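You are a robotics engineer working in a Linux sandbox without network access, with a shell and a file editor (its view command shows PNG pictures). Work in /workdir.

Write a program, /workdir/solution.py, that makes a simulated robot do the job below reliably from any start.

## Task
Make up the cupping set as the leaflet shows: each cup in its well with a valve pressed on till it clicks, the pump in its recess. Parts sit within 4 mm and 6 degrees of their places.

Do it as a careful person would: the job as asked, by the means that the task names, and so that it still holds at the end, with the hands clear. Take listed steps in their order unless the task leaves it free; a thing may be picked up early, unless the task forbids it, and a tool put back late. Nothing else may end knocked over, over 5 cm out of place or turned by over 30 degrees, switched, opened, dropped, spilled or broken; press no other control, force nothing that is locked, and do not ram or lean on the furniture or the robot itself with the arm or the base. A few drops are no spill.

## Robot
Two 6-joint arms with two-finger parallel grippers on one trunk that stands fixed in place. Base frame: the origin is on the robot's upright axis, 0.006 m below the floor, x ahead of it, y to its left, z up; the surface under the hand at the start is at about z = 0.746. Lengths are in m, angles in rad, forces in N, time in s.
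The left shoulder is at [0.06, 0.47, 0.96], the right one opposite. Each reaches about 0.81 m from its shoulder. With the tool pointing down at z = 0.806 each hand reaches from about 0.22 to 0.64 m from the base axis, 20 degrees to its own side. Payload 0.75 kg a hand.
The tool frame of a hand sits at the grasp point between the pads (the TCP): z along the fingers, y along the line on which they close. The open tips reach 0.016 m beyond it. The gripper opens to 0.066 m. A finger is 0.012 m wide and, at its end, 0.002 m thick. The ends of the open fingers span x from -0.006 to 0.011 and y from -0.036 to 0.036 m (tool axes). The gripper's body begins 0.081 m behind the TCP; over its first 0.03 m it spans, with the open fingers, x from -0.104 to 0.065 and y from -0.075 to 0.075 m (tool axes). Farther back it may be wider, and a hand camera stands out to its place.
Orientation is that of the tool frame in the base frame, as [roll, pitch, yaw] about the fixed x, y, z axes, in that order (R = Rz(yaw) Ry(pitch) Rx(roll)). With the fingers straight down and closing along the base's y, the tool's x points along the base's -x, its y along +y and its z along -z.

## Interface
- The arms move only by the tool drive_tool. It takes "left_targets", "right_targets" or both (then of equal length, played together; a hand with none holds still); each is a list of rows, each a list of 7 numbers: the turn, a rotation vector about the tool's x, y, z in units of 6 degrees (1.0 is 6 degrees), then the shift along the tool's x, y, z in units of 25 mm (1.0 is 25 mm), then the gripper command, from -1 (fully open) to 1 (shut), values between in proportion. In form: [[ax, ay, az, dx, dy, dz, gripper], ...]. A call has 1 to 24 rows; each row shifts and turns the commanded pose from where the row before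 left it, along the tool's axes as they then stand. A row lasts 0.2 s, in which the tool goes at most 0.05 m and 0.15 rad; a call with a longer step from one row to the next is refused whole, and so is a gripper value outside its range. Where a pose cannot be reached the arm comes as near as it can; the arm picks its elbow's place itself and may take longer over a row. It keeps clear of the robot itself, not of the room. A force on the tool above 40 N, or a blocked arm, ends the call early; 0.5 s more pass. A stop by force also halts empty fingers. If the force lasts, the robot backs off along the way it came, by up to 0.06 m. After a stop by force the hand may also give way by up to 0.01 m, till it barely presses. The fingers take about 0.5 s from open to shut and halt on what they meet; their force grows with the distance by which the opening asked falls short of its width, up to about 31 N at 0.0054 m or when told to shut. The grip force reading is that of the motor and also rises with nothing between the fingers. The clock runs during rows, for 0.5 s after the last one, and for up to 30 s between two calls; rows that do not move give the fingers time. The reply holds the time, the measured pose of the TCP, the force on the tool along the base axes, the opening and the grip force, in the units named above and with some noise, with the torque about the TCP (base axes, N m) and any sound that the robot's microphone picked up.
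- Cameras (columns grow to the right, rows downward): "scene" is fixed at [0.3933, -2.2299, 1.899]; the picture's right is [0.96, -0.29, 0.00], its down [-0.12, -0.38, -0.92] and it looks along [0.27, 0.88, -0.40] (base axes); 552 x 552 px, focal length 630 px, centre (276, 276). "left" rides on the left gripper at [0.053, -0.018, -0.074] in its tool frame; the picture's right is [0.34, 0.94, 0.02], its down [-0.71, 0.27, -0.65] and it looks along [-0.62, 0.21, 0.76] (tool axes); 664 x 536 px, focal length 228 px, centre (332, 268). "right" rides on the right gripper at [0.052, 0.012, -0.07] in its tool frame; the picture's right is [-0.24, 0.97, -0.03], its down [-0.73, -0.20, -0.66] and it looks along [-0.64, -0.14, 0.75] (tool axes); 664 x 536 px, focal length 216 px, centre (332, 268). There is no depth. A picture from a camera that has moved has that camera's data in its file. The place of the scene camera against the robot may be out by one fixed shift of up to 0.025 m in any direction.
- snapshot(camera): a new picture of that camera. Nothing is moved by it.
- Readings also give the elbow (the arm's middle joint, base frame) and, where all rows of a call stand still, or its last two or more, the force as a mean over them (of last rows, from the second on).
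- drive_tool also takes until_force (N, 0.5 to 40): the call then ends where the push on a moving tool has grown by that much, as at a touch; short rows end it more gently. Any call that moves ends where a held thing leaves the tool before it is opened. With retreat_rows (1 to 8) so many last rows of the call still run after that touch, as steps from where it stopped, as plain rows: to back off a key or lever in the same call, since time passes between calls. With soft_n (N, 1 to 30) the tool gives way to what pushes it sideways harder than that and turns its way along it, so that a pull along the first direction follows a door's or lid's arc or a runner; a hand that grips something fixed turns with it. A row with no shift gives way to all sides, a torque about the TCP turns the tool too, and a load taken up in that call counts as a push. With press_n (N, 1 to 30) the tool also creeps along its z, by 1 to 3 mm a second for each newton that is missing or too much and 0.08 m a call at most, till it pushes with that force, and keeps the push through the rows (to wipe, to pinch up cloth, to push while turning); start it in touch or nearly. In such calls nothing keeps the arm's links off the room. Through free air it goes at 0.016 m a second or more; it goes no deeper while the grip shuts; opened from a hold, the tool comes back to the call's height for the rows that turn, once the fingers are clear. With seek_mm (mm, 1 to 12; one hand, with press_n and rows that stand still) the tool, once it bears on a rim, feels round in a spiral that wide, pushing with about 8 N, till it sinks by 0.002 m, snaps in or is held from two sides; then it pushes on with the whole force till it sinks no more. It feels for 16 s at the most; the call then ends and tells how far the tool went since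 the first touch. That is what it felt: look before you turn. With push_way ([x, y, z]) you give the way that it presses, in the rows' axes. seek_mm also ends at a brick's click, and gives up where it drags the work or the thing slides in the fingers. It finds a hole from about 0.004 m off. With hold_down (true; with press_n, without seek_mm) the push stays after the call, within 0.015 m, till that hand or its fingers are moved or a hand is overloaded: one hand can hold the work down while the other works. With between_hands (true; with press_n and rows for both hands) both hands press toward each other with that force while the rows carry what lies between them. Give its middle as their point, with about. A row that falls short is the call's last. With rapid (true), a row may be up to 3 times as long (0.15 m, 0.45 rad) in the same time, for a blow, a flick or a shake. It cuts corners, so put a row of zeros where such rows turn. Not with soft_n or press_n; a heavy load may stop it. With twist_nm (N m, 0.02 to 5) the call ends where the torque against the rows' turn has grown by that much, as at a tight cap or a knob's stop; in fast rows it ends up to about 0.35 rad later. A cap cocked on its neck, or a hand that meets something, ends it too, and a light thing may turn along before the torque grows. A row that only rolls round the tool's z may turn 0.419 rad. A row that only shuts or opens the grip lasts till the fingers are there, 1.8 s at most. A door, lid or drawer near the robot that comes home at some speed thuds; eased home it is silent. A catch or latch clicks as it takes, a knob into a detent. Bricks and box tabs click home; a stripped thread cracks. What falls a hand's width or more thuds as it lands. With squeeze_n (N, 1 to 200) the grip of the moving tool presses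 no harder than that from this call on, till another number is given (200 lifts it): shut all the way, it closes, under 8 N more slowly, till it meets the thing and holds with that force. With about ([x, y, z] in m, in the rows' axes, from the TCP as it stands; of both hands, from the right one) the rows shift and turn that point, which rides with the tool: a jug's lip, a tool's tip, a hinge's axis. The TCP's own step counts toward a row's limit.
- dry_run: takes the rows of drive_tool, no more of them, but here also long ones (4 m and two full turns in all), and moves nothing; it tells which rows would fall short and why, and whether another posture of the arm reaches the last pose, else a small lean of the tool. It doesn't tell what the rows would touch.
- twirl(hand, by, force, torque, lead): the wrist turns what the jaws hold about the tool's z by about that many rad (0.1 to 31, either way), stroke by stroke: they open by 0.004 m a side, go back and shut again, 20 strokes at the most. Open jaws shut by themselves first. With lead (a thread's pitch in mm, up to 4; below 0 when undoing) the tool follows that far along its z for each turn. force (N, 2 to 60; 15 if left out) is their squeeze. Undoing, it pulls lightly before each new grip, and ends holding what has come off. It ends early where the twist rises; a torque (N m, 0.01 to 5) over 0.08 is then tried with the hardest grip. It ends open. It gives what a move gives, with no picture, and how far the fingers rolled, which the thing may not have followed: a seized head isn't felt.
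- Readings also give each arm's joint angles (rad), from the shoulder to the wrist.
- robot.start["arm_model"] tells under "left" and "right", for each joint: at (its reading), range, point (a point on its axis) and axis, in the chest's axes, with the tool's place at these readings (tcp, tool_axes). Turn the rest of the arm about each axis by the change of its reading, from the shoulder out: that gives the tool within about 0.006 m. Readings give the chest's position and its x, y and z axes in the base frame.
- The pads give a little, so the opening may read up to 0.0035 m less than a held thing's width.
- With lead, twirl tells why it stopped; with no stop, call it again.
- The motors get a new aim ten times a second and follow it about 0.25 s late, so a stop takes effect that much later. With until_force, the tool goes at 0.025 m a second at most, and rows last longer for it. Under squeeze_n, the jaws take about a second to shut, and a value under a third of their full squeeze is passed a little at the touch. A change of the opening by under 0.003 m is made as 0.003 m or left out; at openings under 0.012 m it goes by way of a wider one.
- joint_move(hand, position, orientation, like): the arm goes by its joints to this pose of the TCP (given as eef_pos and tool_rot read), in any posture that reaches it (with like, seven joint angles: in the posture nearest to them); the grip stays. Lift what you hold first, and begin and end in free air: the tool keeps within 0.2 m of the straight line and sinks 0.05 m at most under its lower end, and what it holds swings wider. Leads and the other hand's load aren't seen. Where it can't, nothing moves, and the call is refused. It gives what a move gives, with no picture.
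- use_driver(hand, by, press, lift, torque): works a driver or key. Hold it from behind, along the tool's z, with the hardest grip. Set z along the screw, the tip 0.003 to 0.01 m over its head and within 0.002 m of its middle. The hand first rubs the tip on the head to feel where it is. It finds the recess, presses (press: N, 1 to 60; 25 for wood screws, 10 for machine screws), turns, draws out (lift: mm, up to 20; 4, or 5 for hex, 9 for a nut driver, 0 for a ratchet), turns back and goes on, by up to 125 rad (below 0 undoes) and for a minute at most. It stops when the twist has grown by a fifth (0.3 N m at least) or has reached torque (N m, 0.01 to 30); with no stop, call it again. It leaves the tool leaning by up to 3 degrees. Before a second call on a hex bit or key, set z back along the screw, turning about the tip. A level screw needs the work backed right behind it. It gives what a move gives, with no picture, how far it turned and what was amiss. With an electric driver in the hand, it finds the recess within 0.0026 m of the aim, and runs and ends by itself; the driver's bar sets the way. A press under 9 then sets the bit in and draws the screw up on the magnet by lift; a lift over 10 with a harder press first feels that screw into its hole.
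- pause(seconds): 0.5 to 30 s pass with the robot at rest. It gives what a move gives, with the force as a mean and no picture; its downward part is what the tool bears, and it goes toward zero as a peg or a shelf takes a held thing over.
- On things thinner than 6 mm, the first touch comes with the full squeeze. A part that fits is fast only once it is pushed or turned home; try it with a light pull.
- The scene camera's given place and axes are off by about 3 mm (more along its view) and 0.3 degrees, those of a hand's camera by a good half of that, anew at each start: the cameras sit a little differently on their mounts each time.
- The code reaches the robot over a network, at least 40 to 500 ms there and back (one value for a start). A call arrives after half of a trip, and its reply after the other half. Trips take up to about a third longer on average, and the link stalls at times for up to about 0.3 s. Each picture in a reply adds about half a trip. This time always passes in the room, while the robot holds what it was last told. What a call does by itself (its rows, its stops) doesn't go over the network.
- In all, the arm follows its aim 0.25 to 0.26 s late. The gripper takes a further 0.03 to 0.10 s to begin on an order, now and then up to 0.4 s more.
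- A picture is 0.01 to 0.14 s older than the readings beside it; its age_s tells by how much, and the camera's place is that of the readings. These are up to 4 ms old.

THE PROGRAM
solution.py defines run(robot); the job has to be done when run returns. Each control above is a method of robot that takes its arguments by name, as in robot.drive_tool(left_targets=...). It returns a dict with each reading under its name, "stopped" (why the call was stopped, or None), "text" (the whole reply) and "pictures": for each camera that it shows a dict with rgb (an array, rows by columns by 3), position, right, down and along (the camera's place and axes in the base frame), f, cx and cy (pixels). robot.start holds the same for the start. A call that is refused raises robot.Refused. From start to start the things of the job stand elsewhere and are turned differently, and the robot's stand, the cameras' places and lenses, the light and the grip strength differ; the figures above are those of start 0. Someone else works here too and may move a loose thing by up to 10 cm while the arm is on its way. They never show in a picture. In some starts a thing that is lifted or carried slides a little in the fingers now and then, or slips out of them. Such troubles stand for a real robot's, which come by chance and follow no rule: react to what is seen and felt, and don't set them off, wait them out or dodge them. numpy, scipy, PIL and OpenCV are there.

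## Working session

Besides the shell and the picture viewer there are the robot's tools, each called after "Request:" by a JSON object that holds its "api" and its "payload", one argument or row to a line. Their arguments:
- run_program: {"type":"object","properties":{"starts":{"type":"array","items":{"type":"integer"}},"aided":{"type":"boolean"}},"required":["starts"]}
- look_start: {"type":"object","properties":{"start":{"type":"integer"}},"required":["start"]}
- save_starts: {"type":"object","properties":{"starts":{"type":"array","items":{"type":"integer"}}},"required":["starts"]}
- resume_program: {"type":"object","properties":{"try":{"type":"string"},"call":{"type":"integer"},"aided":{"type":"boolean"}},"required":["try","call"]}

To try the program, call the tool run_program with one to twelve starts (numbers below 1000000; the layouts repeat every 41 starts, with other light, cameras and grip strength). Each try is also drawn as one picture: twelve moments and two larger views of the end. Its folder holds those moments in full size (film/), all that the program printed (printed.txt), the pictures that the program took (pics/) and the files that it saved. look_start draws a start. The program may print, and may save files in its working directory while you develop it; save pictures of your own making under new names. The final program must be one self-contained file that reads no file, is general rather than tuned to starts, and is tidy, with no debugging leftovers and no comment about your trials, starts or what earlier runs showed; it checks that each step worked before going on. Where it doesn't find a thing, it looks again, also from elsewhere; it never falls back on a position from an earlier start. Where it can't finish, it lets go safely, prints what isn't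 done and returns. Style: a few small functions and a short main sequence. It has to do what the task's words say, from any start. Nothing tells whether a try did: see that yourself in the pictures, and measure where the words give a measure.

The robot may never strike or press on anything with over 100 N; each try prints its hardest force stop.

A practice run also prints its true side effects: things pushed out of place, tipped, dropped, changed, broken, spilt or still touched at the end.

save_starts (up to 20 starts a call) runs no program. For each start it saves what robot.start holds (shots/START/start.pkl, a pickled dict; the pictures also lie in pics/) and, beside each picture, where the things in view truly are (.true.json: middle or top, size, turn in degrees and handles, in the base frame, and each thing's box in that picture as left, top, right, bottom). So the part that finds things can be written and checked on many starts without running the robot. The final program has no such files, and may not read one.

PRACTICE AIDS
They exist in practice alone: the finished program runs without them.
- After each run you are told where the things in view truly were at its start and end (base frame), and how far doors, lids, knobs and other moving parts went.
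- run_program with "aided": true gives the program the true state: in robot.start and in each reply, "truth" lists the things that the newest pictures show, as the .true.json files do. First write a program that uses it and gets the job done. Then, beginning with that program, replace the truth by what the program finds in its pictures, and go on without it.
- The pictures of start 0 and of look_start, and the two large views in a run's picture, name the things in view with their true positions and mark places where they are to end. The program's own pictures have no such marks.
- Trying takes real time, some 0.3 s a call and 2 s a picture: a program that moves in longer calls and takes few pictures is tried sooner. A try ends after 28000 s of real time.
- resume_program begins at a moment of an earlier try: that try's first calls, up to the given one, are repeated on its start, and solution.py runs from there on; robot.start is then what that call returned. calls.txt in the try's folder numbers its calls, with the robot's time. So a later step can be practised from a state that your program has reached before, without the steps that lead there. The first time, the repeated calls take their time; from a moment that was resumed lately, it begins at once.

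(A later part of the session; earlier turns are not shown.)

```bash
cd /workdir && cat src/30_vision.py src/40_parts.py
```

```text
# ---------------------------------------------------------------- pictures

# What each kind of surface is richer in than the things around it.
TINTS = {
    'light': lambda r, g, b: g,
    'dark': lambda r, g, b: -g,
    'wood': lambda r, g, b: 2 * r - 3 * g,
    'clear': lambda r, g, b: 400 * (b + 10) / (np.maximum(r, g) + 10),
    'green': lambda r, g, b: np.log((g + 5) / (r + 5)),
    'red': lambda r, g, b: r - g,
    'yellow': lambda r, g, b: g - b,
    'teal': lambda r, g, b: b - r,
}


def camera_pose(picture):
    axes = Rotation.from_matrix(np.c_[picture['right'], picture['down'], picture['along']])
    return frame(picture['position'], axes.as_matrix())


class View:
    """A hand camera's picture with the camera's pose."""

    def __init__(self, arm, picture):
        self.arm, self.reading, self.given = arm, arm.reading(), camera_pose(picture)
        self.focal, self.centre = picture['f'], np.array([picture['cx'], picture['cy']]) - 0.5
        self.image = cv2.GaussianBlur(np.asarray(picture['rgb'], np.float32), (0, 0), 0.7)
        self.pose = self.calibrated(arm.error, arm.mount)
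        self.open, self.lowest = np.zeros(self.image.shape[:2], np.float32), 0
        self.open[3:-len(self.open) // 6, 3:-3] = 1
        self.hide_fingers(arm, arm.mount)

    def calibrated(self, error, mount):
        true, read = self.arm.forward(np.array([self.reading + error, self.reading]))
        return true @ inverse(read) @ self.given @ inverse(self.arm.given_mount) @ mount

    def hide_fingers(self, arm, seen_from):
        """Take an arm's fingers out of the open part of the picture, given the camera's pose in that tool's frame."""
        hand = np.zeros(self.open.shape, np.uint8)
        for finger in finger_points(float(arm.sensed('opening')), FINGER[:, 0]):
            for ends in zip(finger, finger[1:]):
                cv2.fillConvexPoly(hand, cv2.convexHull(self.project(np.vstack(ends), seen_from).astype(np.int32)), 1)
        black = cv2.dilate(hand, np.ones((25, 25))) & (self.image.max(2) < 55) & (np.ptp(self.image, axis=2) < 25)
        self.open[cv2.dilate(black, np.ones((5, 5))) | cv2.erode(hand, np.ones((15, 15))) > 0] = 0

    def project(self, points, pose=None):
        pose = self.pose if pose is None else pose
        seen = (points - pose[:3, 3]) @ pose[:3, :3]
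        return seen[..., :2] / np.maximum(seen[..., 2:], 0.003) * self.focal + self.centre

    def scale(self, point):
        """Pixels per metre at a point."""
        return self.focal / length(point - self.pose[:3, 3])

    def sample(self, pixels, layer=None):
        layer = self.image if layer is None else layer
        places = pixels.astype(np.float32).reshape(len(pixels), -1, 2)
        return cv2.remap(layer, places, None, cv2.INTER_LINEAR).reshape(pixels.shape[:-1] + layer.shape[2:])

    def shows(self, pixels):
        return self.sample(pixels, self.open) > 0.99

    def tint(self, pixels, name):
        return TINTS[name](*np.moveaxis(self.sample(pixels), -1, 0))

    def falls(self, pixels, name):
        """How much a tint falls over two steps along rows of pixels. White may be lighter or darker than its setting."""
        if name == 'white':
            colours = self.sample(pixels)
            return length(colours[:, :-2] - colours[:, 2:])
        tints = self.tint(pixels, name)
        return tints[:, :-2] - tints[:, 2:]

    def edges(self, outline, reach):
        """Look across each point of an outline for the place where its tint falls away.

        Gives the points whose edge was found, its pixels, their outward normals, and how many were in sight.
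        """
        found, in_sight = [np.zeros((0, 7))], 0
        steps = np.arange(-reach - 1, reach + 1.01, 0.5)
        for points, normals, name in outline:
            if not len(points):
                continue
            pixels = self.project(points)
            fall = self.falls(pixels[:, None] + steps[:, None] * normals[:, None], name)
            peaks = fall[:, 1:-1] * (fall[:, 1:-1] >= fall[:, 2:]) * (fall[:, 1:-1] > fall[:, :-2])
            best, each = (peaks * np.exp(-0.5 * (steps[2:-2] / reach) ** 2)).argmax(1), range(len(points))
            before, peak, after = (fall[each, best + k] for k in range(3))
            across = steps[best + 2] + np.clip((before - after) / np.minimum(before - 2 * peak + after, -1e-6), -1, 1) / 4
            edge = pixels + across[:, None] * normals
            visible = self.shows(pixels) & self.shows(edge)
            found.append(np.c_[points, edge, normals][visible & (peaks[each, best] > 4)])
            in_sight += visible.sum()
        return *np.split(np.vstack(found), [3, 5], axis=1), in_sight

    def misfit(self, edges, moved=np.eye(4), pose=None):
        points, pixels, normals, _ = edges
        return ((self.project(carry(moved, points), pose) - pixels) * normals).sum(1)

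    def contrasts(self, outline):
        """For each point of an outline in sight, from -1 to 1, how plainly its tint falls away just there."""
        edges, values = self.edges(outline, 3), [np.zeros(0)]
        offset = np.linalg.solve(edges[2].T @ edges[2] + 8 * np.eye(2), -edges[2].T @ self.misfit(edges))
        for points, normals, name in outline:
            if len(points):
                steps = np.arange(-4, 5)[:, None] * max(1, 0.0008 * self.scale(points[0]))
                pixels = (self.project(points) + offset)[:, None] + steps * normals[:, None]
                falls = self.falls(pixels, name)
                plain = np.tanh(falls[:, 3] / 10) * np.minimum(1, 1.2 * abs(falls[:, 3]) / (abs(falls).max(1) + 1e-6))
                values.append(plain[self.shows(pixels[:, 3:6]).all(1)])
        return np.concatenate(values)

    def agreement(self, outline, within=1.0):
        """How many points of an outline lie on an edge, and how many are in sight."""
        edges = self.edges(outline, 3)
        return np.array([(abs(self.misfit(edges)) < within).sum(), edges[3]])


# ---------------------------------------------------------------- the holder

# The holder's frame lies in the middle of its top, x along the wells from the broadest, y away from the recess.
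HOLDER = np.array([0.158, 0.085, 0.022])
WELLS = np.array([[-115, 40, 29], [-45.5, 40, 26], [18, 40, 23], [75.5, 40, 20], [127, 40, 17]]) / 1000
RECESS = np.array([[-94, -60], [72, -60], [72, -74], [96, -74], [96, -14], [72, -14], [72, -28], [-94, -28]]) / 1000
DEPTH = 0.013


def along_polygon(corners, step=0.005):
    """Points along a counter-clockwise polygon in the plane z = 0, and their outward normals."""
    points, normals = [], []
    for a, b in zip(corners, np.roll(corners, -1, 0)):
        count = max(1, int(length(b - a) / step))
        points += [[*(a + (b - a) * (k + 0.5) / count), 0] for k in range(count)]
        normals += [np.cross([*unit(b - a), 0], UP)] * count
    return np.array(points), np.array(normals)


def circle(count):
    angles = np.arange(count) * 2 * np.pi / count
    return np.c_[np.cos(angles), np.sin(angles)]


BORDER = along_polygon(HOLDER[:2] * [[-1, -1], [1, -1], [1, 1], [-1, 1]])
RIMS = [np.vstack(both) for both in zip(along_polygon(RECESS),
                                        *(along_polygon(well[:2] + 1.009 * well[2] * circle(32)) for well in WELLS))]


def inside_hollows(points):
    """How far points of the holder's frame lie inside a well or the recess, seen from above."""
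    flat = points[..., None, :2]
    slots = np.minimum(flat - RECESS[[0, 2]], [[RECESS[4, 0], RECESS[6, 1]], RECESS[4]] - flat).min(-1)
    return np.maximum((WELLS[:, 2] - length(flat - WELLS[:, :2])).max(-1), slots.max(-1))


def holder_outline(view, holder):
    """The holder's edges that show from a view, as (points, outward normals in the picture, tint)."""
    eye = carry(inverse(holder), view.pose[:3, 3])
    (border, outward), (rim, wall) = BORDER, RIMS
    facing = ((eye - border) * outward).sum(1) > 0
    floor = rim - DEPTH * UP
    behind_rim = inside_hollows(rim + (rim - eye) * DEPTH / eye[2])
    floor_shows = (inside_hollows(floor + (eye - floor) * DEPTH / (eye[2] + DEPTH)) > 0.002) & (behind_rim < -0.002)
    outline = []
    for points, normals, chosen, name in ((border, outward, ~facing, 'wood'), (border, outward, facing, 'light'),
                                          (rim, wall, behind_rim > 0.002, 'light'),
                                          (rim, wall, behind_rim < -0.002, 'dark'),
                                          (floor, wall, floor_shows, 'light')):
        points, normals = carry(holder, points[chosen]), normals[chosen] @ holder[:3, :3].T
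        along = unit(view.project(points + 1e-4 * np.cross(UP, normals)) - view.project(points))
        outline.append((points, along[:, ::-1] * [-1, 1], name))
    return outline


def align(view, holder, reaches, spread):
    """Correct a view's pose by the holder's edges; gives the share of them that then fit."""
    start, change = view.pose, np.zeros(6)
    for reach in reaches:
        edges = view.edges(holder_outline(view, holder), reach)
        change = robust_fit(lambda six: view.misfit(edges, pose=start @ nudge(six)), change,
                            np.repeat(spread, 3), reach / 5, rounds=2)
        view.pose = start @ nudge(change)
    fitting, in_sight = view.agreement(holder_outline(view, holder))
    return (length(change[:3]) < 0.12 and length(change[3:]) < 0.25) * fitting / max(in_sight, 150)


def shows_hollows(view, holder):
    """Whether the floors of the wells and the recess are plainly lighter than the top around them."""
    eye = carry(inverse(holder), view.pose[:3, 3])
    top = grid(np.arange(-0.15, 0.15, 0.004), np.arange(-0.08, 0.08, 0.004), [0])
    pixels = view.project(carry(holder, top))
    light, shown = view.tint(pixels, 'light'), view.shows(pixels)
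    floors = light[shown & (np.minimum(inside_hollows(top), inside_hollows(top + (top - eye) * DEPTH / eye[2])) > 0.002)]
    wood = light[shown & (inside_hollows(top) < -0.003)]
    return min(len(floors), len(wood)) > 150 and np.percentile(floors, 50) > 1.15 * np.percentile(wood, 80)


def holder_guesses(view, height):
    """Likely (camera pose, holder pose) pairs for a view whose camera may lean some degrees from its given pose."""
    cell, start, guesses = 0.005, view.pose, []
    xs, ys, local = np.arange(0.05, 0.95, cell), np.arange(-0.75, 0.75, cell), np.arange(-38, 39) * cell
    stencils = {}
    for yaw in np.radians(np.arange(-180, 180, 6)):
        points = carry(turn('z', -yaw), grid(local, local, [0])).reshape(len(local), len(local), 3)
        beyond = (abs(points[..., :2]) - HOLDER[:2]).max(-1)
        hollow, rim = inside_hollows(points) > 0, (beyond > 0) & (beyond < 0.02)
        top = (beyond <= 0) & ~hollow
        stencils[yaw] = (1.3 * hollow / hollow.sum() + 0.7 * rim / rim.sum() - 2 * top / top.sum()).astype(np.float32)
    for lean in grid([-0.09, 0, 0.09], [-0.09, 0, 0.09], [0]):
        pose = frame(start[:3, 3], nudge([0, 0, 0, *lean])[:3, :3] @ start[:3, :3])
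        pixels = view.project(grid(xs, ys, [height]).reshape(len(xs), len(ys), 3), pose)
        light, shown = np.log(view.tint(pixels, 'light') + 30), view.shows(pixels)
        light = np.tanh(4 * (light - np.median(light[shown]) + 0.15)) * shown
        for yaw, stencil in stencils.items():
            _, score, _, (j, i) = cv2.minMaxLoc(cv2.matchTemplate(light, stencil, cv2.TM_CCORR))
            guesses.append((score, pose, shift(xs[i + 38], ys[j + 38], height) @ turn('z', yaw)))
    return [guess[1:] for guess in sorted(guesses, key=lambda guess: -guess[0])[:6]]


def sight_holder(view, expected=None):
    """The camera's pose in the holder's frame, or None if the picture does not show the holder."""
    start, best, result = view.pose, 0.55, None
    for search in (False, True):
        if search:
            guesses = holder_guesses(view, 0.765 if expected is None else expected[2, 3])
        else:
            guesses = [] if expected is None else [(start, expected)]
        for view.pose, holder in guesses:
            share = align(view, holder, (14, 10, 7, 5, 3, 2, 2), (0.05, 0.2)) * shows_hollows(view, holder)
            if share > best:
                best, result = share, inverse(holder) @ view.pose
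            if share > 0.8:
                break
        view.pose = start
        if best > 0.7:
            break
    return result


def calibrate(arms, sightings):
    """Fit the joints' errors, the cameras' mounts and the holder's pose to (view, camera in holder) pairs.

    Gives the holder's pose and which of the sightings agree with it.
    """
    view, seen_from = sightings[0]
    rough = view.pose @ inverse(seen_from)
    rough = shift(*rough[:3, 3]) @ turn('z', np.arctan2(rough[1, 0], rough[0, 0]))

    def unpack(values):
        fixes = {arm: (row[:6], nudge(row[6:]) @ arm.given_mount) for arm, row in zip(arms, values[4:].reshape(2, 12))}
        return rough @ shift(*values[:3]) @ turn('z', values[3]), fixes

    def misfit(values):
        holder, fixes = unpack(values)
        return np.concatenate([difference(holder, view.calibrated(*fixes[view.arm]) @ inverse(seen_from))
                               / np.repeat([0.0015, 0.006], 3) / length(seen_from[:3, 3])
                               for view, seen_from in sightings])

    spread = np.r_[0.2, 0.2, 0.2, 0.5, np.tile([0.03, 0.005, 0.006, 0.08, 0.02, 0.06] + [0.0015] * 3 + [0.003] * 3, 2)]
    values = robust_fit(lambda at: misfit(at) / 30, np.zeros(28), spread * 30, 1)
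    values = robust_fit(lambda at: misfit(at) / 3, values, spread * 3, 1, rounds=2)
    holder, fixes = unpack(values)
    for arm in arms:
        arm.error, arm.mount = fixes[arm]
    return holder, abs(misfit(values)).reshape(-1, 6).max(1) < 8


# ---------------------------------------------------------------- the parts

CELL = 0.002
MAP = grid(np.arange(400) * CELL + 0.1, np.arange(900) * CELL - 0.9, [0]).reshape(400, 900, 3)


class Piece:
    """A convex piece of a part: a profile of (radius, height) in mm, swept around the part's z axis."""

    def __init__(self, tint, profile, samples, section=circle(32)):
        profile = np.array(profile) / 1000
        self.tint, self.samples, self.ends = tint, samples, profile[[0, -1], 1]
        self.points = np.vstack([np.c_[radius * section, np.full(len(section), z)] for radius, z in profile])
        self.faces = ConvexHull(np.vstack([profile, profile * [-1, 1]])).equations

    def gaps(self, points):
        radial = np.stack([length(points[..., :2]), points[..., 2]], -1)
        return (radial @ self.faces[:, :2].T + self.faces[:, 2]).max(-1)

    def silhouette(self, view, pose):
        """Points spread along its outline, their outward normals in the picture, and the outline's corners."""
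        points = carry(pose, self.points)
        pixels = view.project(points).astype(np.float32)
        hull = cv2.convexHull(pixels, returnPoints=False)[:, 0]
        hull = np.r_[hull, hull[0]]
        sides = np.diff(pixels[hull], axis=0)
        run_up = np.r_[0, np.cumsum(length(sides))]
        at = (np.arange(self.samples) + 0.5) / self.samples * run_up[-1]
        spread = np.array([np.interp(at, run_up, column) for column in points[hull].T]).T
        return spread, unit(sides[np.searchsorted(run_up, at) - 1, ::-1]) * [1, -1], pixels[hull]


class Kind:
    """A kind of part: its pieces, the tool poses that grip it, and the turns about its axis that leave it alike."""

    def __init__(self, name, pieces, radius, heights, bite, squeeze, rolls=(0,), symmetry=36):
        self.name, self.pieces, self.squeeze = name, pieces, squeeze
        self.skin = np.vstack([piece.points[::4] for piece in pieces])
        self.radius, self.middle, self.height = radius / 1000, pieces[0].ends.mean(), self.skin[:, 2].max()
        self.pinch = FINGERTIP - bite / 1000 * UP
        self.spins = turn('z', np.arange(symmetry) * 2 * np.pi / symmetry)
        lean, roll, height = grid(np.radians(np.arange(-161, 162, 7)), np.radians(rolls), heights).T
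        self.grips = turn('z', roll) @ shift(z=height / 1000) @ turn('y', np.pi - lean) @ shift(*-self.pinch)
        self.widths = np.full(len(lean), 2 * self.radius)
        in_the_way = self.gaps(carry(self.grips, HAND_BODY)).min(1) < 0.004
        self.drawbacks = np.where(in_the_way, np.inf, abs(height - np.mean(heights)) / 30)
        self.seating_drawbacks = np.cos(lean) ** 2 if symmetry == 2 else 0.5 * (lean - 0.4) ** 2

    def add_grip(self, height, attitude, bite, width, seating_drawback):
        """Add a second-best grip (sizes in mm), for a part whose sides the fingers cannot get at."""
        self.grips = np.r_[self.grips, [shift(z=height / 1000) @ attitude @ shift(*bite / 1000 * UP - FINGERTIP)]]
        self.widths, self.drawbacks = np.r_[self.widths, width / 1000], np.r_[self.drawbacks, 1.5]
        self.seating_drawbacks = np.r_[self.seating_drawbacks, seating_drawback]

    def gaps(self, points):
        return np.min([piece.gaps(points) for piece in self.pieces], 0)

    def outline(self, view, pose):
        """The pieces' outlines, without the stretches that other pieces hide."""
        eye = carry(inverse(pose), view.pose[:3, 3])[2]
        shapes = [(piece, abs(np.clip(eye, *piece.ends) - eye), *piece.silhouette(view, pose)) for piece in self.pieces]
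        outline = []
        for piece, behind, points, normals, _ in shapes:
            pixels, shown = view.project(points).tolist(), points[:, 2] > view.lowest
            for other, other_behind, _, _, corners in shapes:
                if other is not piece and (other_behind < behind or other.tint == piece.tint):
                    shown &= [cv2.pointPolygonTest(corners, pixel, True) < -0.5 for pixel in pixels]
            outline.append((points[shown], normals[shown], piece.tint))
        return outline


def cup_kind(name, rim):
    wall, arc = rim - 2, np.linspace(0, np.pi / 2, 6)
    dome = np.c_[8 + (wall - 8) * np.cos(arc), 37 + 16 * np.sin(arc)]
    pieces = [Piece('clear', [(wall, 0), *dome], 60), Piece('clear', [(rim, 0.3), (rim, 3)], 40),
              Piece('white', [(8, 51.5), (8, 54.6)], 16), Piece('white', [(4.5, 54.6), (4.5, 63), (3.9, 63.8)], 24)]
    cup = Kind(f'{name} cup', pieces, rim, heights=[30], bite=10, squeeze=14)
    for lean in np.radians(np.arange(-45, 46, 15)):
        cup.add_grip(60.5, turn('y', np.pi - lean), 3, 9, np.inf)    # by its stem
    return cup


def valve_kind():
    pieces = [Piece('red', [(8.4, 0.3), (8.4, 14.4), (6.6, 17)], 40),
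              Piece('yellow', [(3.5, 20.2), (3.5, 22.2), (2.8, 22.8)], 24)]
    valve = Kind('valve', pieces, 8.5, heights=[10], bite=5, squeeze=31)
    for side, skew in itertools.product((-90, 90), (-18, 0, 18)):
        valve.add_grip(11.3, turn('x', np.radians(side + skew)), 1 if skew else 5, 23, np.inf)    # by both ends
    for lean in np.radians(np.r_[-150:-29:15, 30:151:15]):
        valve.add_grip(9, turn('y', np.pi - lean), 1.5, 17, np.inf)    # with the very tips
    return valve


def pump_kind():
    bar = np.sign(circle(32)) * abs(circle(32)) ** 0.2 * [0.49, 1]
    pieces = [Piece('teal', [(14.8, z) for z in range(30, 151, 20)], 70), Piece('dark', [(11, 1), (11, 30)], 24),
              Piece('white', [(27.8, 169.3), (27.8, 186.8)], 40, bar)]
    return Kind('pump', pieces, 15, heights=[80, 100, 120], bite=5, squeeze=25, rolls=(-20, -10, 0, 10, 20), symmetry=2)


CUPS = [cup_kind(*sized) for sized in (('broad', 28), ('large', 25), ('medium', 22), ('small', 19), ('slim', 16))]
VALVE, PUMP = valve_kind(), pump_kind()


def fit(kind, pose, views, slack=0.005, spread=(0.03, 0.01, 0.3, 0.3)):
    """Refine a part's pose by the edges within some slack of its outlines.

    The spread tells how far the pose may be off sideways, in height, in tilt and in spin.
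    """
    pivot, change = pose @ shift(z=kind.middle), np.zeros(6)
    scales = np.array([view.scale(pivot[:3, 3]) for view in views])

    def moved(six):
        return shift(*six[:3]) @ pivot @ nudge(six * [0, 0, 0, 1, 1, 1]) @ inverse(pivot)

    for share in (1, 0.6, 0.3, 0.1, 0):
        reaches = np.round(1.5 + (0.0006 + share * slack) * scales)
        found = [(view, view.edges(kind.outline(view, moved(change) @ pose), reach))
                 for view, reach in zip(views, reaches)]
        back = inverse(moved(change))

        def misfit(six):
            step = moved(six) @ back
            return np.concatenate([view.misfit(edges, step) for view, edges in found])

        change = robust_fit(misfit, change, np.repeat(spread, [2, 1, 2, 1]) / 3, reaches.mean() / 3, 1)
    return moved(change) @ pose


def match(kind, pose, views):
    """How well the views show a part at a pose: about 0 for not at all, up to 1."""
    contrasts = np.concatenate([view.contrasts(kind.outline(view, pose)) for view in views])
    return contrasts.sum() / max(len(contrasts), 25 * len(views))


def best_fit(kind, guesses, views, *limits):
    """The (match, pose) of the best fit from some guesses. The pump is also tried farther along its length."""
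    options = []
    for guess, slide in itertools.product(guesses, np.arange(-3, 4) * 0.012 if kind is PUMP else [0]):
        pose = fit(kind, guess @ shift(z=slide), views, *limits)
        options.append((match(kind, pose, views) - abs(slide) / 2, pose))
    return max(options, key=first)


def likely_spots(kind, views, level):
    """The places where two or more views agree on a kind's tint, the plainest first."""
    points = MAP + (level + (0.032 if kind in CUPS else kind.radius - 0.003)) * UP
    size, total, count = np.sqrt(kind.radius * kind.middle) / CELL, 0, 0
    for view in views:
        pixels = view.project(points)
        shown = view.shows(pixels) & (unit(view.pose[:3, 3] - points)[..., 2] > 0.4)
        tint = view.tint(pixels, kind.pieces[0].tint)
        rich = shown * np.tanh(np.maximum(tint - np.percentile(tint[shown], 70), 0) / (40 if kind in CUPS else 150))
        total += shown * (cv2.GaussianBlur(rich, (0, 0), 0.5 * size) - cv2.GaussianBlur(rich, (0, 0), 2 * size))
        count += shown
    strength = cv2.GaussianBlur(total / (count + 1) * (count > 1), (0, 0), 0.3 * size)
    peaks = (strength == ndimage.maximum_filter(strength, int(1.5 * size))) & (strength > 0.04)
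    return points[peaks][np.argsort(-strength[peaks])]


def resting_poses(kind, spot, count):
    """Ways for a part to rest on a spot: standing, if it can, and lying in so many directions."""
    lying = (shift(*spot + kind.radius * UP) @ turn('z', np.linspace(0, 2 * np.pi, count, endpoint=False))
             @ turn('y', np.pi / 2) @ shift(z=-kind.middle))
    return list(lying) if kind is PUMP else [shift(*spot), *lying]


def identify(kinds, spot, views):
    """For each of some kinds, the (match, pose, kind) that best explains what rests on a spot."""
    def trial(kind, guesses, slack):
        return *best_fit(kind, guesses, views, slack), kind

    views = [view for view in views if view.shows(view.project(spot[None] + 0.01 * UP))]
    views = sorted(views, key=lambda view: length(view.pose[:3, 3] - spot))[:3]
    if len(views) < 2:
        return []
    found = [trial(kind, [shift(*spot)], 0.01) for kind in kinds if kind in CUPS]
    if found and max(found, key=first)[0] > 0.65:
        return found
    found += [trial(kind, resting_poses(kind, spot, 24 if kind is PUMP else 10), min(0.003 + 0.12 * kind.height, 0.018))
              for kind in kinds[::2]]
    return [trial(kind, [max(found, key=first)[1]], 0.005) for kind in kinds]


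class Seat:
    """Where a part belongs, in the holder's frame, and how deep it slides in to get there."""

    def __init__(self, kind, pose, depth, under=None):
        self.kind, self.pose, self.depth, self.under = kind, pose, depth, under
        self.name = f'the valve on the {under.kind.name}' if under else f'the {kind.name}'


COLLAR = 0.0546
CUP_SEATS = [Seat(cup, shift(*well[:2], -DEPTH), DEPTH) for cup, well in zip(CUPS, WELLS)]
VALVE_SEATS = [Seat(VALVE, seat.pose @ shift(z=COLLAR), 0.0095, seat) for seat in CUP_SEATS]
PUMP_SEAT = Seat(PUMP, shift(-0.0925, -0.044, 0.002) @ turn('y', np.pi / 2), 0.008)
SEATS = CUP_SEATS + VALVE_SEATS + [PUMP_SEAT]


class Part:
    """A part with its pose (None while it is in a hand or not found) and, once it is in place, its seat."""

    def __init__(self, kind):
        self.kind, self.pose, self.seat, self.last_seen = kind, None, None, None
        self.failures, self.moves = 0, 0

    def middle(self):
        return carry(self.pose, self.kind.middle * UP)

    def gaps(self, points):
        gaps = length(points - self.middle()) - 0.7 * self.kind.height
        near = gaps < 0.03
        gaps[near] = self.kind.gaps(carry(inverse(self.pose), points[near]))
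        return gaps
```

```bash
cd /workdir && cat src/50_bench.py src/60_plan.py
```

```text
# ---------------------------------------------------------------- the bench

BOARD = 0.009
LEAFLET = np.array([[-0.3, 0.17, -0.1], [0.3, 0.6, 0.24]])    # the room it may take up, in the holder's frame
GAZE = 0.25    # the angle from the fingers' direction at which a hand's camera sees best


def box_gap(points, low, high):
    beyond = np.maximum(low - points, points - high)
    return length(np.maximum(beyond, 0)) + np.minimum(beyond.max(-1), 0)


class Bench:
    """The two arms and what they have seen of the table and the things on it."""

    def __init__(self, robot):
        self.arms = [Arm(robot, 'left'), Arm(robot, 'right')]
        self.holder, self.parts = None, [Part(kind) for kind in CUPS + [VALVE] * 5 + [PUMP]]
        self.seen, self.bare, self.room = np.zeros((3,) + MAP.shape[:2])
        self.green = {}

    def other(self, arm):
        return self.arms[arm is self.arms[0]]

    def nearest(self, point):
        return min(self.arms, key=lambda arm: length(arm.base[:3, 3] - point))

    def table(self):
        return self.holder[2, 3] - HOLDER[2]

    def learn_green(self, views):
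        """Settle what counts as the table's green for one camera: halfway between it and the holder's wood."""
        border, outward = BORDER
        shades = []
        for view, offset in itertools.product(views, (-0.006, 0.035)):
            pixels = view.project(carry(self.holder, (border + offset * outward)[abs(outward[:, 1]) > 0.5]))
            shades.append(view.tint(pixels, 'green')[view.shows(pixels)])
        for view in views:
            self.green[view.arm] = np.mean([np.median(np.concatenate(shades[side::2])) for side in (0, 1)]) + 0.04
            self.chart(view)

    def chart(self, view):
        """Note where a view shows the table top; what covers it and is larger than a valve counts as a board."""
        points = MAP + (self.table() + BOARD) * UP
        pixels = view.project(points)
        steepness = unit(view.pose[:3, 3] - points)[..., 2]
        weight = view.shows(pixels) * (steepness > 0.55) * (steepness / length(view.pose[:3, 3] - points)) ** 4
        self.seen += weight
        self.bare += weight * (view.tint(pixels, 'green') > self.green[view.arm]) * (view.tint(pixels, 'light') > 50)
        steps = np.arange(-13, 14) * CELL
        tile = (abs(grid(steps, steps) @ self.holder[:2, :2]).max(1) < 0.018).reshape(27, 27).astype(np.uint8)
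        covered = cv2.morphologyEx(np.uint8(self.bare <= 0.3 * self.seen), cv2.MORPH_OPEN, tile)
        self.room = ndimage.distance_transform_edt(covered == 0) * CELL

    def part_in(self, seat):
        return next((part for part in self.parts if part.seat is seat), None)

    def part_gaps(self, points, ignore=None):
        """How far each point is from the nearest part or the leaflet."""
        return np.min([box_gap(carry(inverse(self.holder), points), *LEAFLET)]
                      + [part.gaps(points) for part in self.parts if part.pose is not None and part is not ignore], 0)

    def gaps(self, points, ignore=None):
        """How far each point is from the table and whatever is on it."""
        local, height = carry(inverse(self.holder), points), points[..., 2] - self.table()
        cells = np.moveaxis(points[..., :2] - MAP[0, 0, :2], -1, 0) / CELL
        room = ndimage.map_coordinates(self.room, cells, order=1) - CELL
        to_holder = box_gap(local, -HOLDER, HOLDER * [1, 1, 0])
        near = to_holder < 0.005
        to_holder[near] = np.maximum(to_holder[near], np.minimum(inside_hollows(local[near]), local[near][:, 2] + DEPTH))
        return np.min([height, np.maximum(room, height - BOARD), to_holder, self.part_gaps(points, ignore)], 0)

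    def clearance(self, arm, q):
        """For each row of joint angles, the gap left between the hand with its load and everything else."""
        points, other = arm.body(q), self.other(arm)
        return np.minimum(self.gaps(points), KDTree(other.body(other.joints())).query(points)[0] - 0.03).min(-1)

    def travel(self, arm, goal):
        """Go to joint angles by the lowest path that keeps clear."""
        here, best = arm.joints(), (-1, None)
        enough = min(0.025, self.clearance(arm, np.array([here, goal])).min() - 0.002)
        folded = [np.r_[q[0], PARKED[1:5], q[5]] for q in (here, goal)]
        for rise, fold in ((0, 0), (0.08, 0), (0.16, 0), (0.3, 0), (0.2, 0.3), (0.2, 0.6), (0.1, 1)):
            path = [q + fold * (home - q) - [0, rise, 0, 0, 0, 0] for q, home in zip((here, goal), folded) if rise]
            steps = np.vstack([np.linspace(a, b, int(abs(a - b).max() / 0.04) + 2)
                               for a, b in zip([here] + path, path + [goal])])
            best = max(best, (self.clearance(arm, steps).min(), path), key=first)
            if best[0] >= enough:
                break
        if best[0] < min(enough, 0.004):
            raise Setback(f'no free way for the {arm.side} arm')
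        for q in best[1] + [goal]:
            arm.move(q)

    def park(self, arm):
        if abs(arm.joints() - PARKED).max() > 0.15:
            self.travel(arm, PARKED)

    def view(self, arm, target, distance, around=0., height=1., roll=0.):
        """Look at a point from as nearly as the arm can: this far around from its own side, this high (rad)."""
        toward = target - arm.base[:3, 3]
        options = grid(np.linspace(-1.5, 1.5, 13), np.linspace(0.3, 1.5, 7), np.linspace(-2.1, 2.1, 7),
                       [1, 1.25, 1.6, 2.1, 3])
        poses = (shift(*target) @ turn('z', np.arctan2(toward[1], toward[0]) + options[:, 0])
                 @ turn('y', np.pi / 2 + options[:, 1]) @ turn('z', options[:, 2]) @ shift(z=-distance * options[:, 3])
                 @ turn('y', GAZE) @ shift(*-arm.mount[:3, 3]))
        q, cost = arm.postures(poses)
        cost = 0.2 * cost + (options - [around, height, roll, 0.7]) ** 2 @ [0.6, 1, 0.1, 0.4]
        order = np.argsort(cost)[:np.isfinite(cost).sum()]
        for at in range(0, len(order), 20):
            batch = q[order[at:at + 20]]
            clear = batch[self.clearance(arm, batch) > 0.022]
            if len(clear):
                self.travel(arm, clear[0])
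                view = arm.look()
                if arm in self.green:
                    self.chart(view)
                return view
        raise Setback(f'the {arm.side} arm finds no place to look from')


# ---------------------------------------------------------------- planning

PLAY = 0.008    # how much wider than a part the fingers open
Plan = collections.namedtuple('Plan', 'cost part arm width pick place seat')


def squared(arm, pose):
    """The same pose of a round part, spun so that its y axis is level and, if it stands, across the arm's reach."""
    z = pose[:3, 2]
    y = unit(np.cross(z, (pose - arm.base)[:3, 3] * [1, 1, 0] if z[2] > 0.7 else -UP))
    return frame(pose[:3, 3], np.c_[np.cross(y, z), y, z])


def let_go_pose(bench, seat):
    """Where a part is let go; the pump a little high, as the fingers do not fit into its recess."""
    return shift(z=0.005 * (seat is PUMP_SEAT)) @ bench.holder @ seat.pose


def tool_costs(bench, arm, part, tools, width, rough=False):
    """How awkward and cramped each of some tool poses is around a part. A rough cost heeds only the table."""
    costs, downward = np.full(tools.shape[:-2], np.inf), (tools[..., 2, 2] < -0.25) & (abs(tools[..., 2, 1]) < 0.6)
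    costs[downward] = arm.postures(tools[downward])[1] + 3 * tools[downward][:, 2, 1] ** 2
    costs[costs > 4] = np.inf
    hand = hand_points(width + PLAY)
    hand = hand[ConvexHull(hand).vertices] if rough else hand
    points = carry(tools[np.isfinite(costs)], hand)
    gaps = points[..., 2] - bench.table() if rough else bench.gaps(points, part)
    ease = (gaps / (0.003 + 0.12 * (FINGERTIP[2] - hand[:, 2]))).min(-1)
    costs[np.isfinite(costs)] += np.where(ease > 0.1, 2 * np.maximum(0, 1 - ease) ** 2, np.inf)
    return costs


def grip_costs(bench, part, pose, rough=False):
    """For each arm, the cost of each grip on a part at a pose, and the tool's best pose for it."""
    kind, table = part.kind, {}
    for arm in bench.arms:
        tools = squared(arm, pose) @ kind.spins @ kind.grips[:, None]
        costs = np.zeros(tools.shape[:2])
        for width in np.unique(kind.widths):
            costs[kind.widths == width] = tool_costs(bench, arm, part, tools[kind.widths == width], width, rough)
        best = range(len(costs)), costs.argmin(1)
        table[arm] = costs[best] + kind.drawbacks / 2, tools[best]
    return table


def best_leg(part, starts, stops, seat=None):
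    """The cheapest way for one grip to take a part from one pose to another, given the grip costs at both."""
    legs = []
    for arm in starts:
        costs = starts[arm][0] + stops[arm][0] + (part.kind.seating_drawbacks if seat else 0.5 + 0.5 * part.moves ** 2)
        grip = costs.argmin()
        legs.append(Plan(costs[grip], part, arm, part.kind.widths[grip], starts[arm][1][grip], stops[arm][1][grip], seat))
    return min(legs, key=first)


def spare_poses(bench, part):
    """Poses in which a part can be put down on the bare table, within easy reach of both arms or of one."""
    kind, spots = part.kind, MAP[::20, ::20][bench.room[::20, ::20] > 0.045] + (bench.table() + 0.001) * UP
    spots = spots[bench.part_gaps(spots + 0.02 * UP, part) > 0.05]
    reaches = np.array([length(spots - arm.base[:3, 3]) for arm in bench.arms])
    for_both, for_one = reaches.max(0), abs(reaches - 0.5) + 0.5 * length(spots - bench.holder[:3, 3])
    spots = spots[np.union1d(np.argsort(for_both)[:16], np.argsort(for_one)[:, :4])]
    poses = np.array([pose for spot in spots for pose in resting_poses(kind, spot, 12)]).reshape(-1, 4, 4)
    skins = carry(poses, kind.skin) + 0.004 * UP
    return poses[(bench.gaps(skins, part).min(1) > 0.002) & (bench.part_gaps(skins, part).min(1) > 0.03)]


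def plan_move(bench, parts, seat, direct=True):
    """The best move of one of some parts: straight to a seat, or to a spot from where another grip gets it there."""
    def by_way_of(pose, rough):
        stops = grip_costs(bench, part, pose, rough)
        leg = best_leg(part, picks[part], stops)
        return leg._replace(cost=leg.cost + best_leg(part, stops, ends, seat).cost)

    def lowest(table):
        return min(costs.min() for costs, _ in table.values())

    picks = {part: grip_costs(bench, part, part.pose) for part in parts}
    ends = grip_costs(bench, parts[0], let_go_pose(bench, seat))
    plans = [best_leg(part, picks[part], ends, seat) for part in parts]
    plans = [plan if direct else plan._replace(cost=np.inf) for plan in plans]
    for part in sorted(parts, key=lambda part: lowest(picks[part])):
        if min(plans, key=first).cost > lowest(picks[part]) + lowest(ends) + 1.2:
            poses = sorted(spare_poses(bench, part), key=lambda pose: by_way_of(pose, True).cost)
            plans += [by_way_of(pose, False) for pose in poses[:4] + poses[4:40:6]]
    return min(plans, key=first)
```

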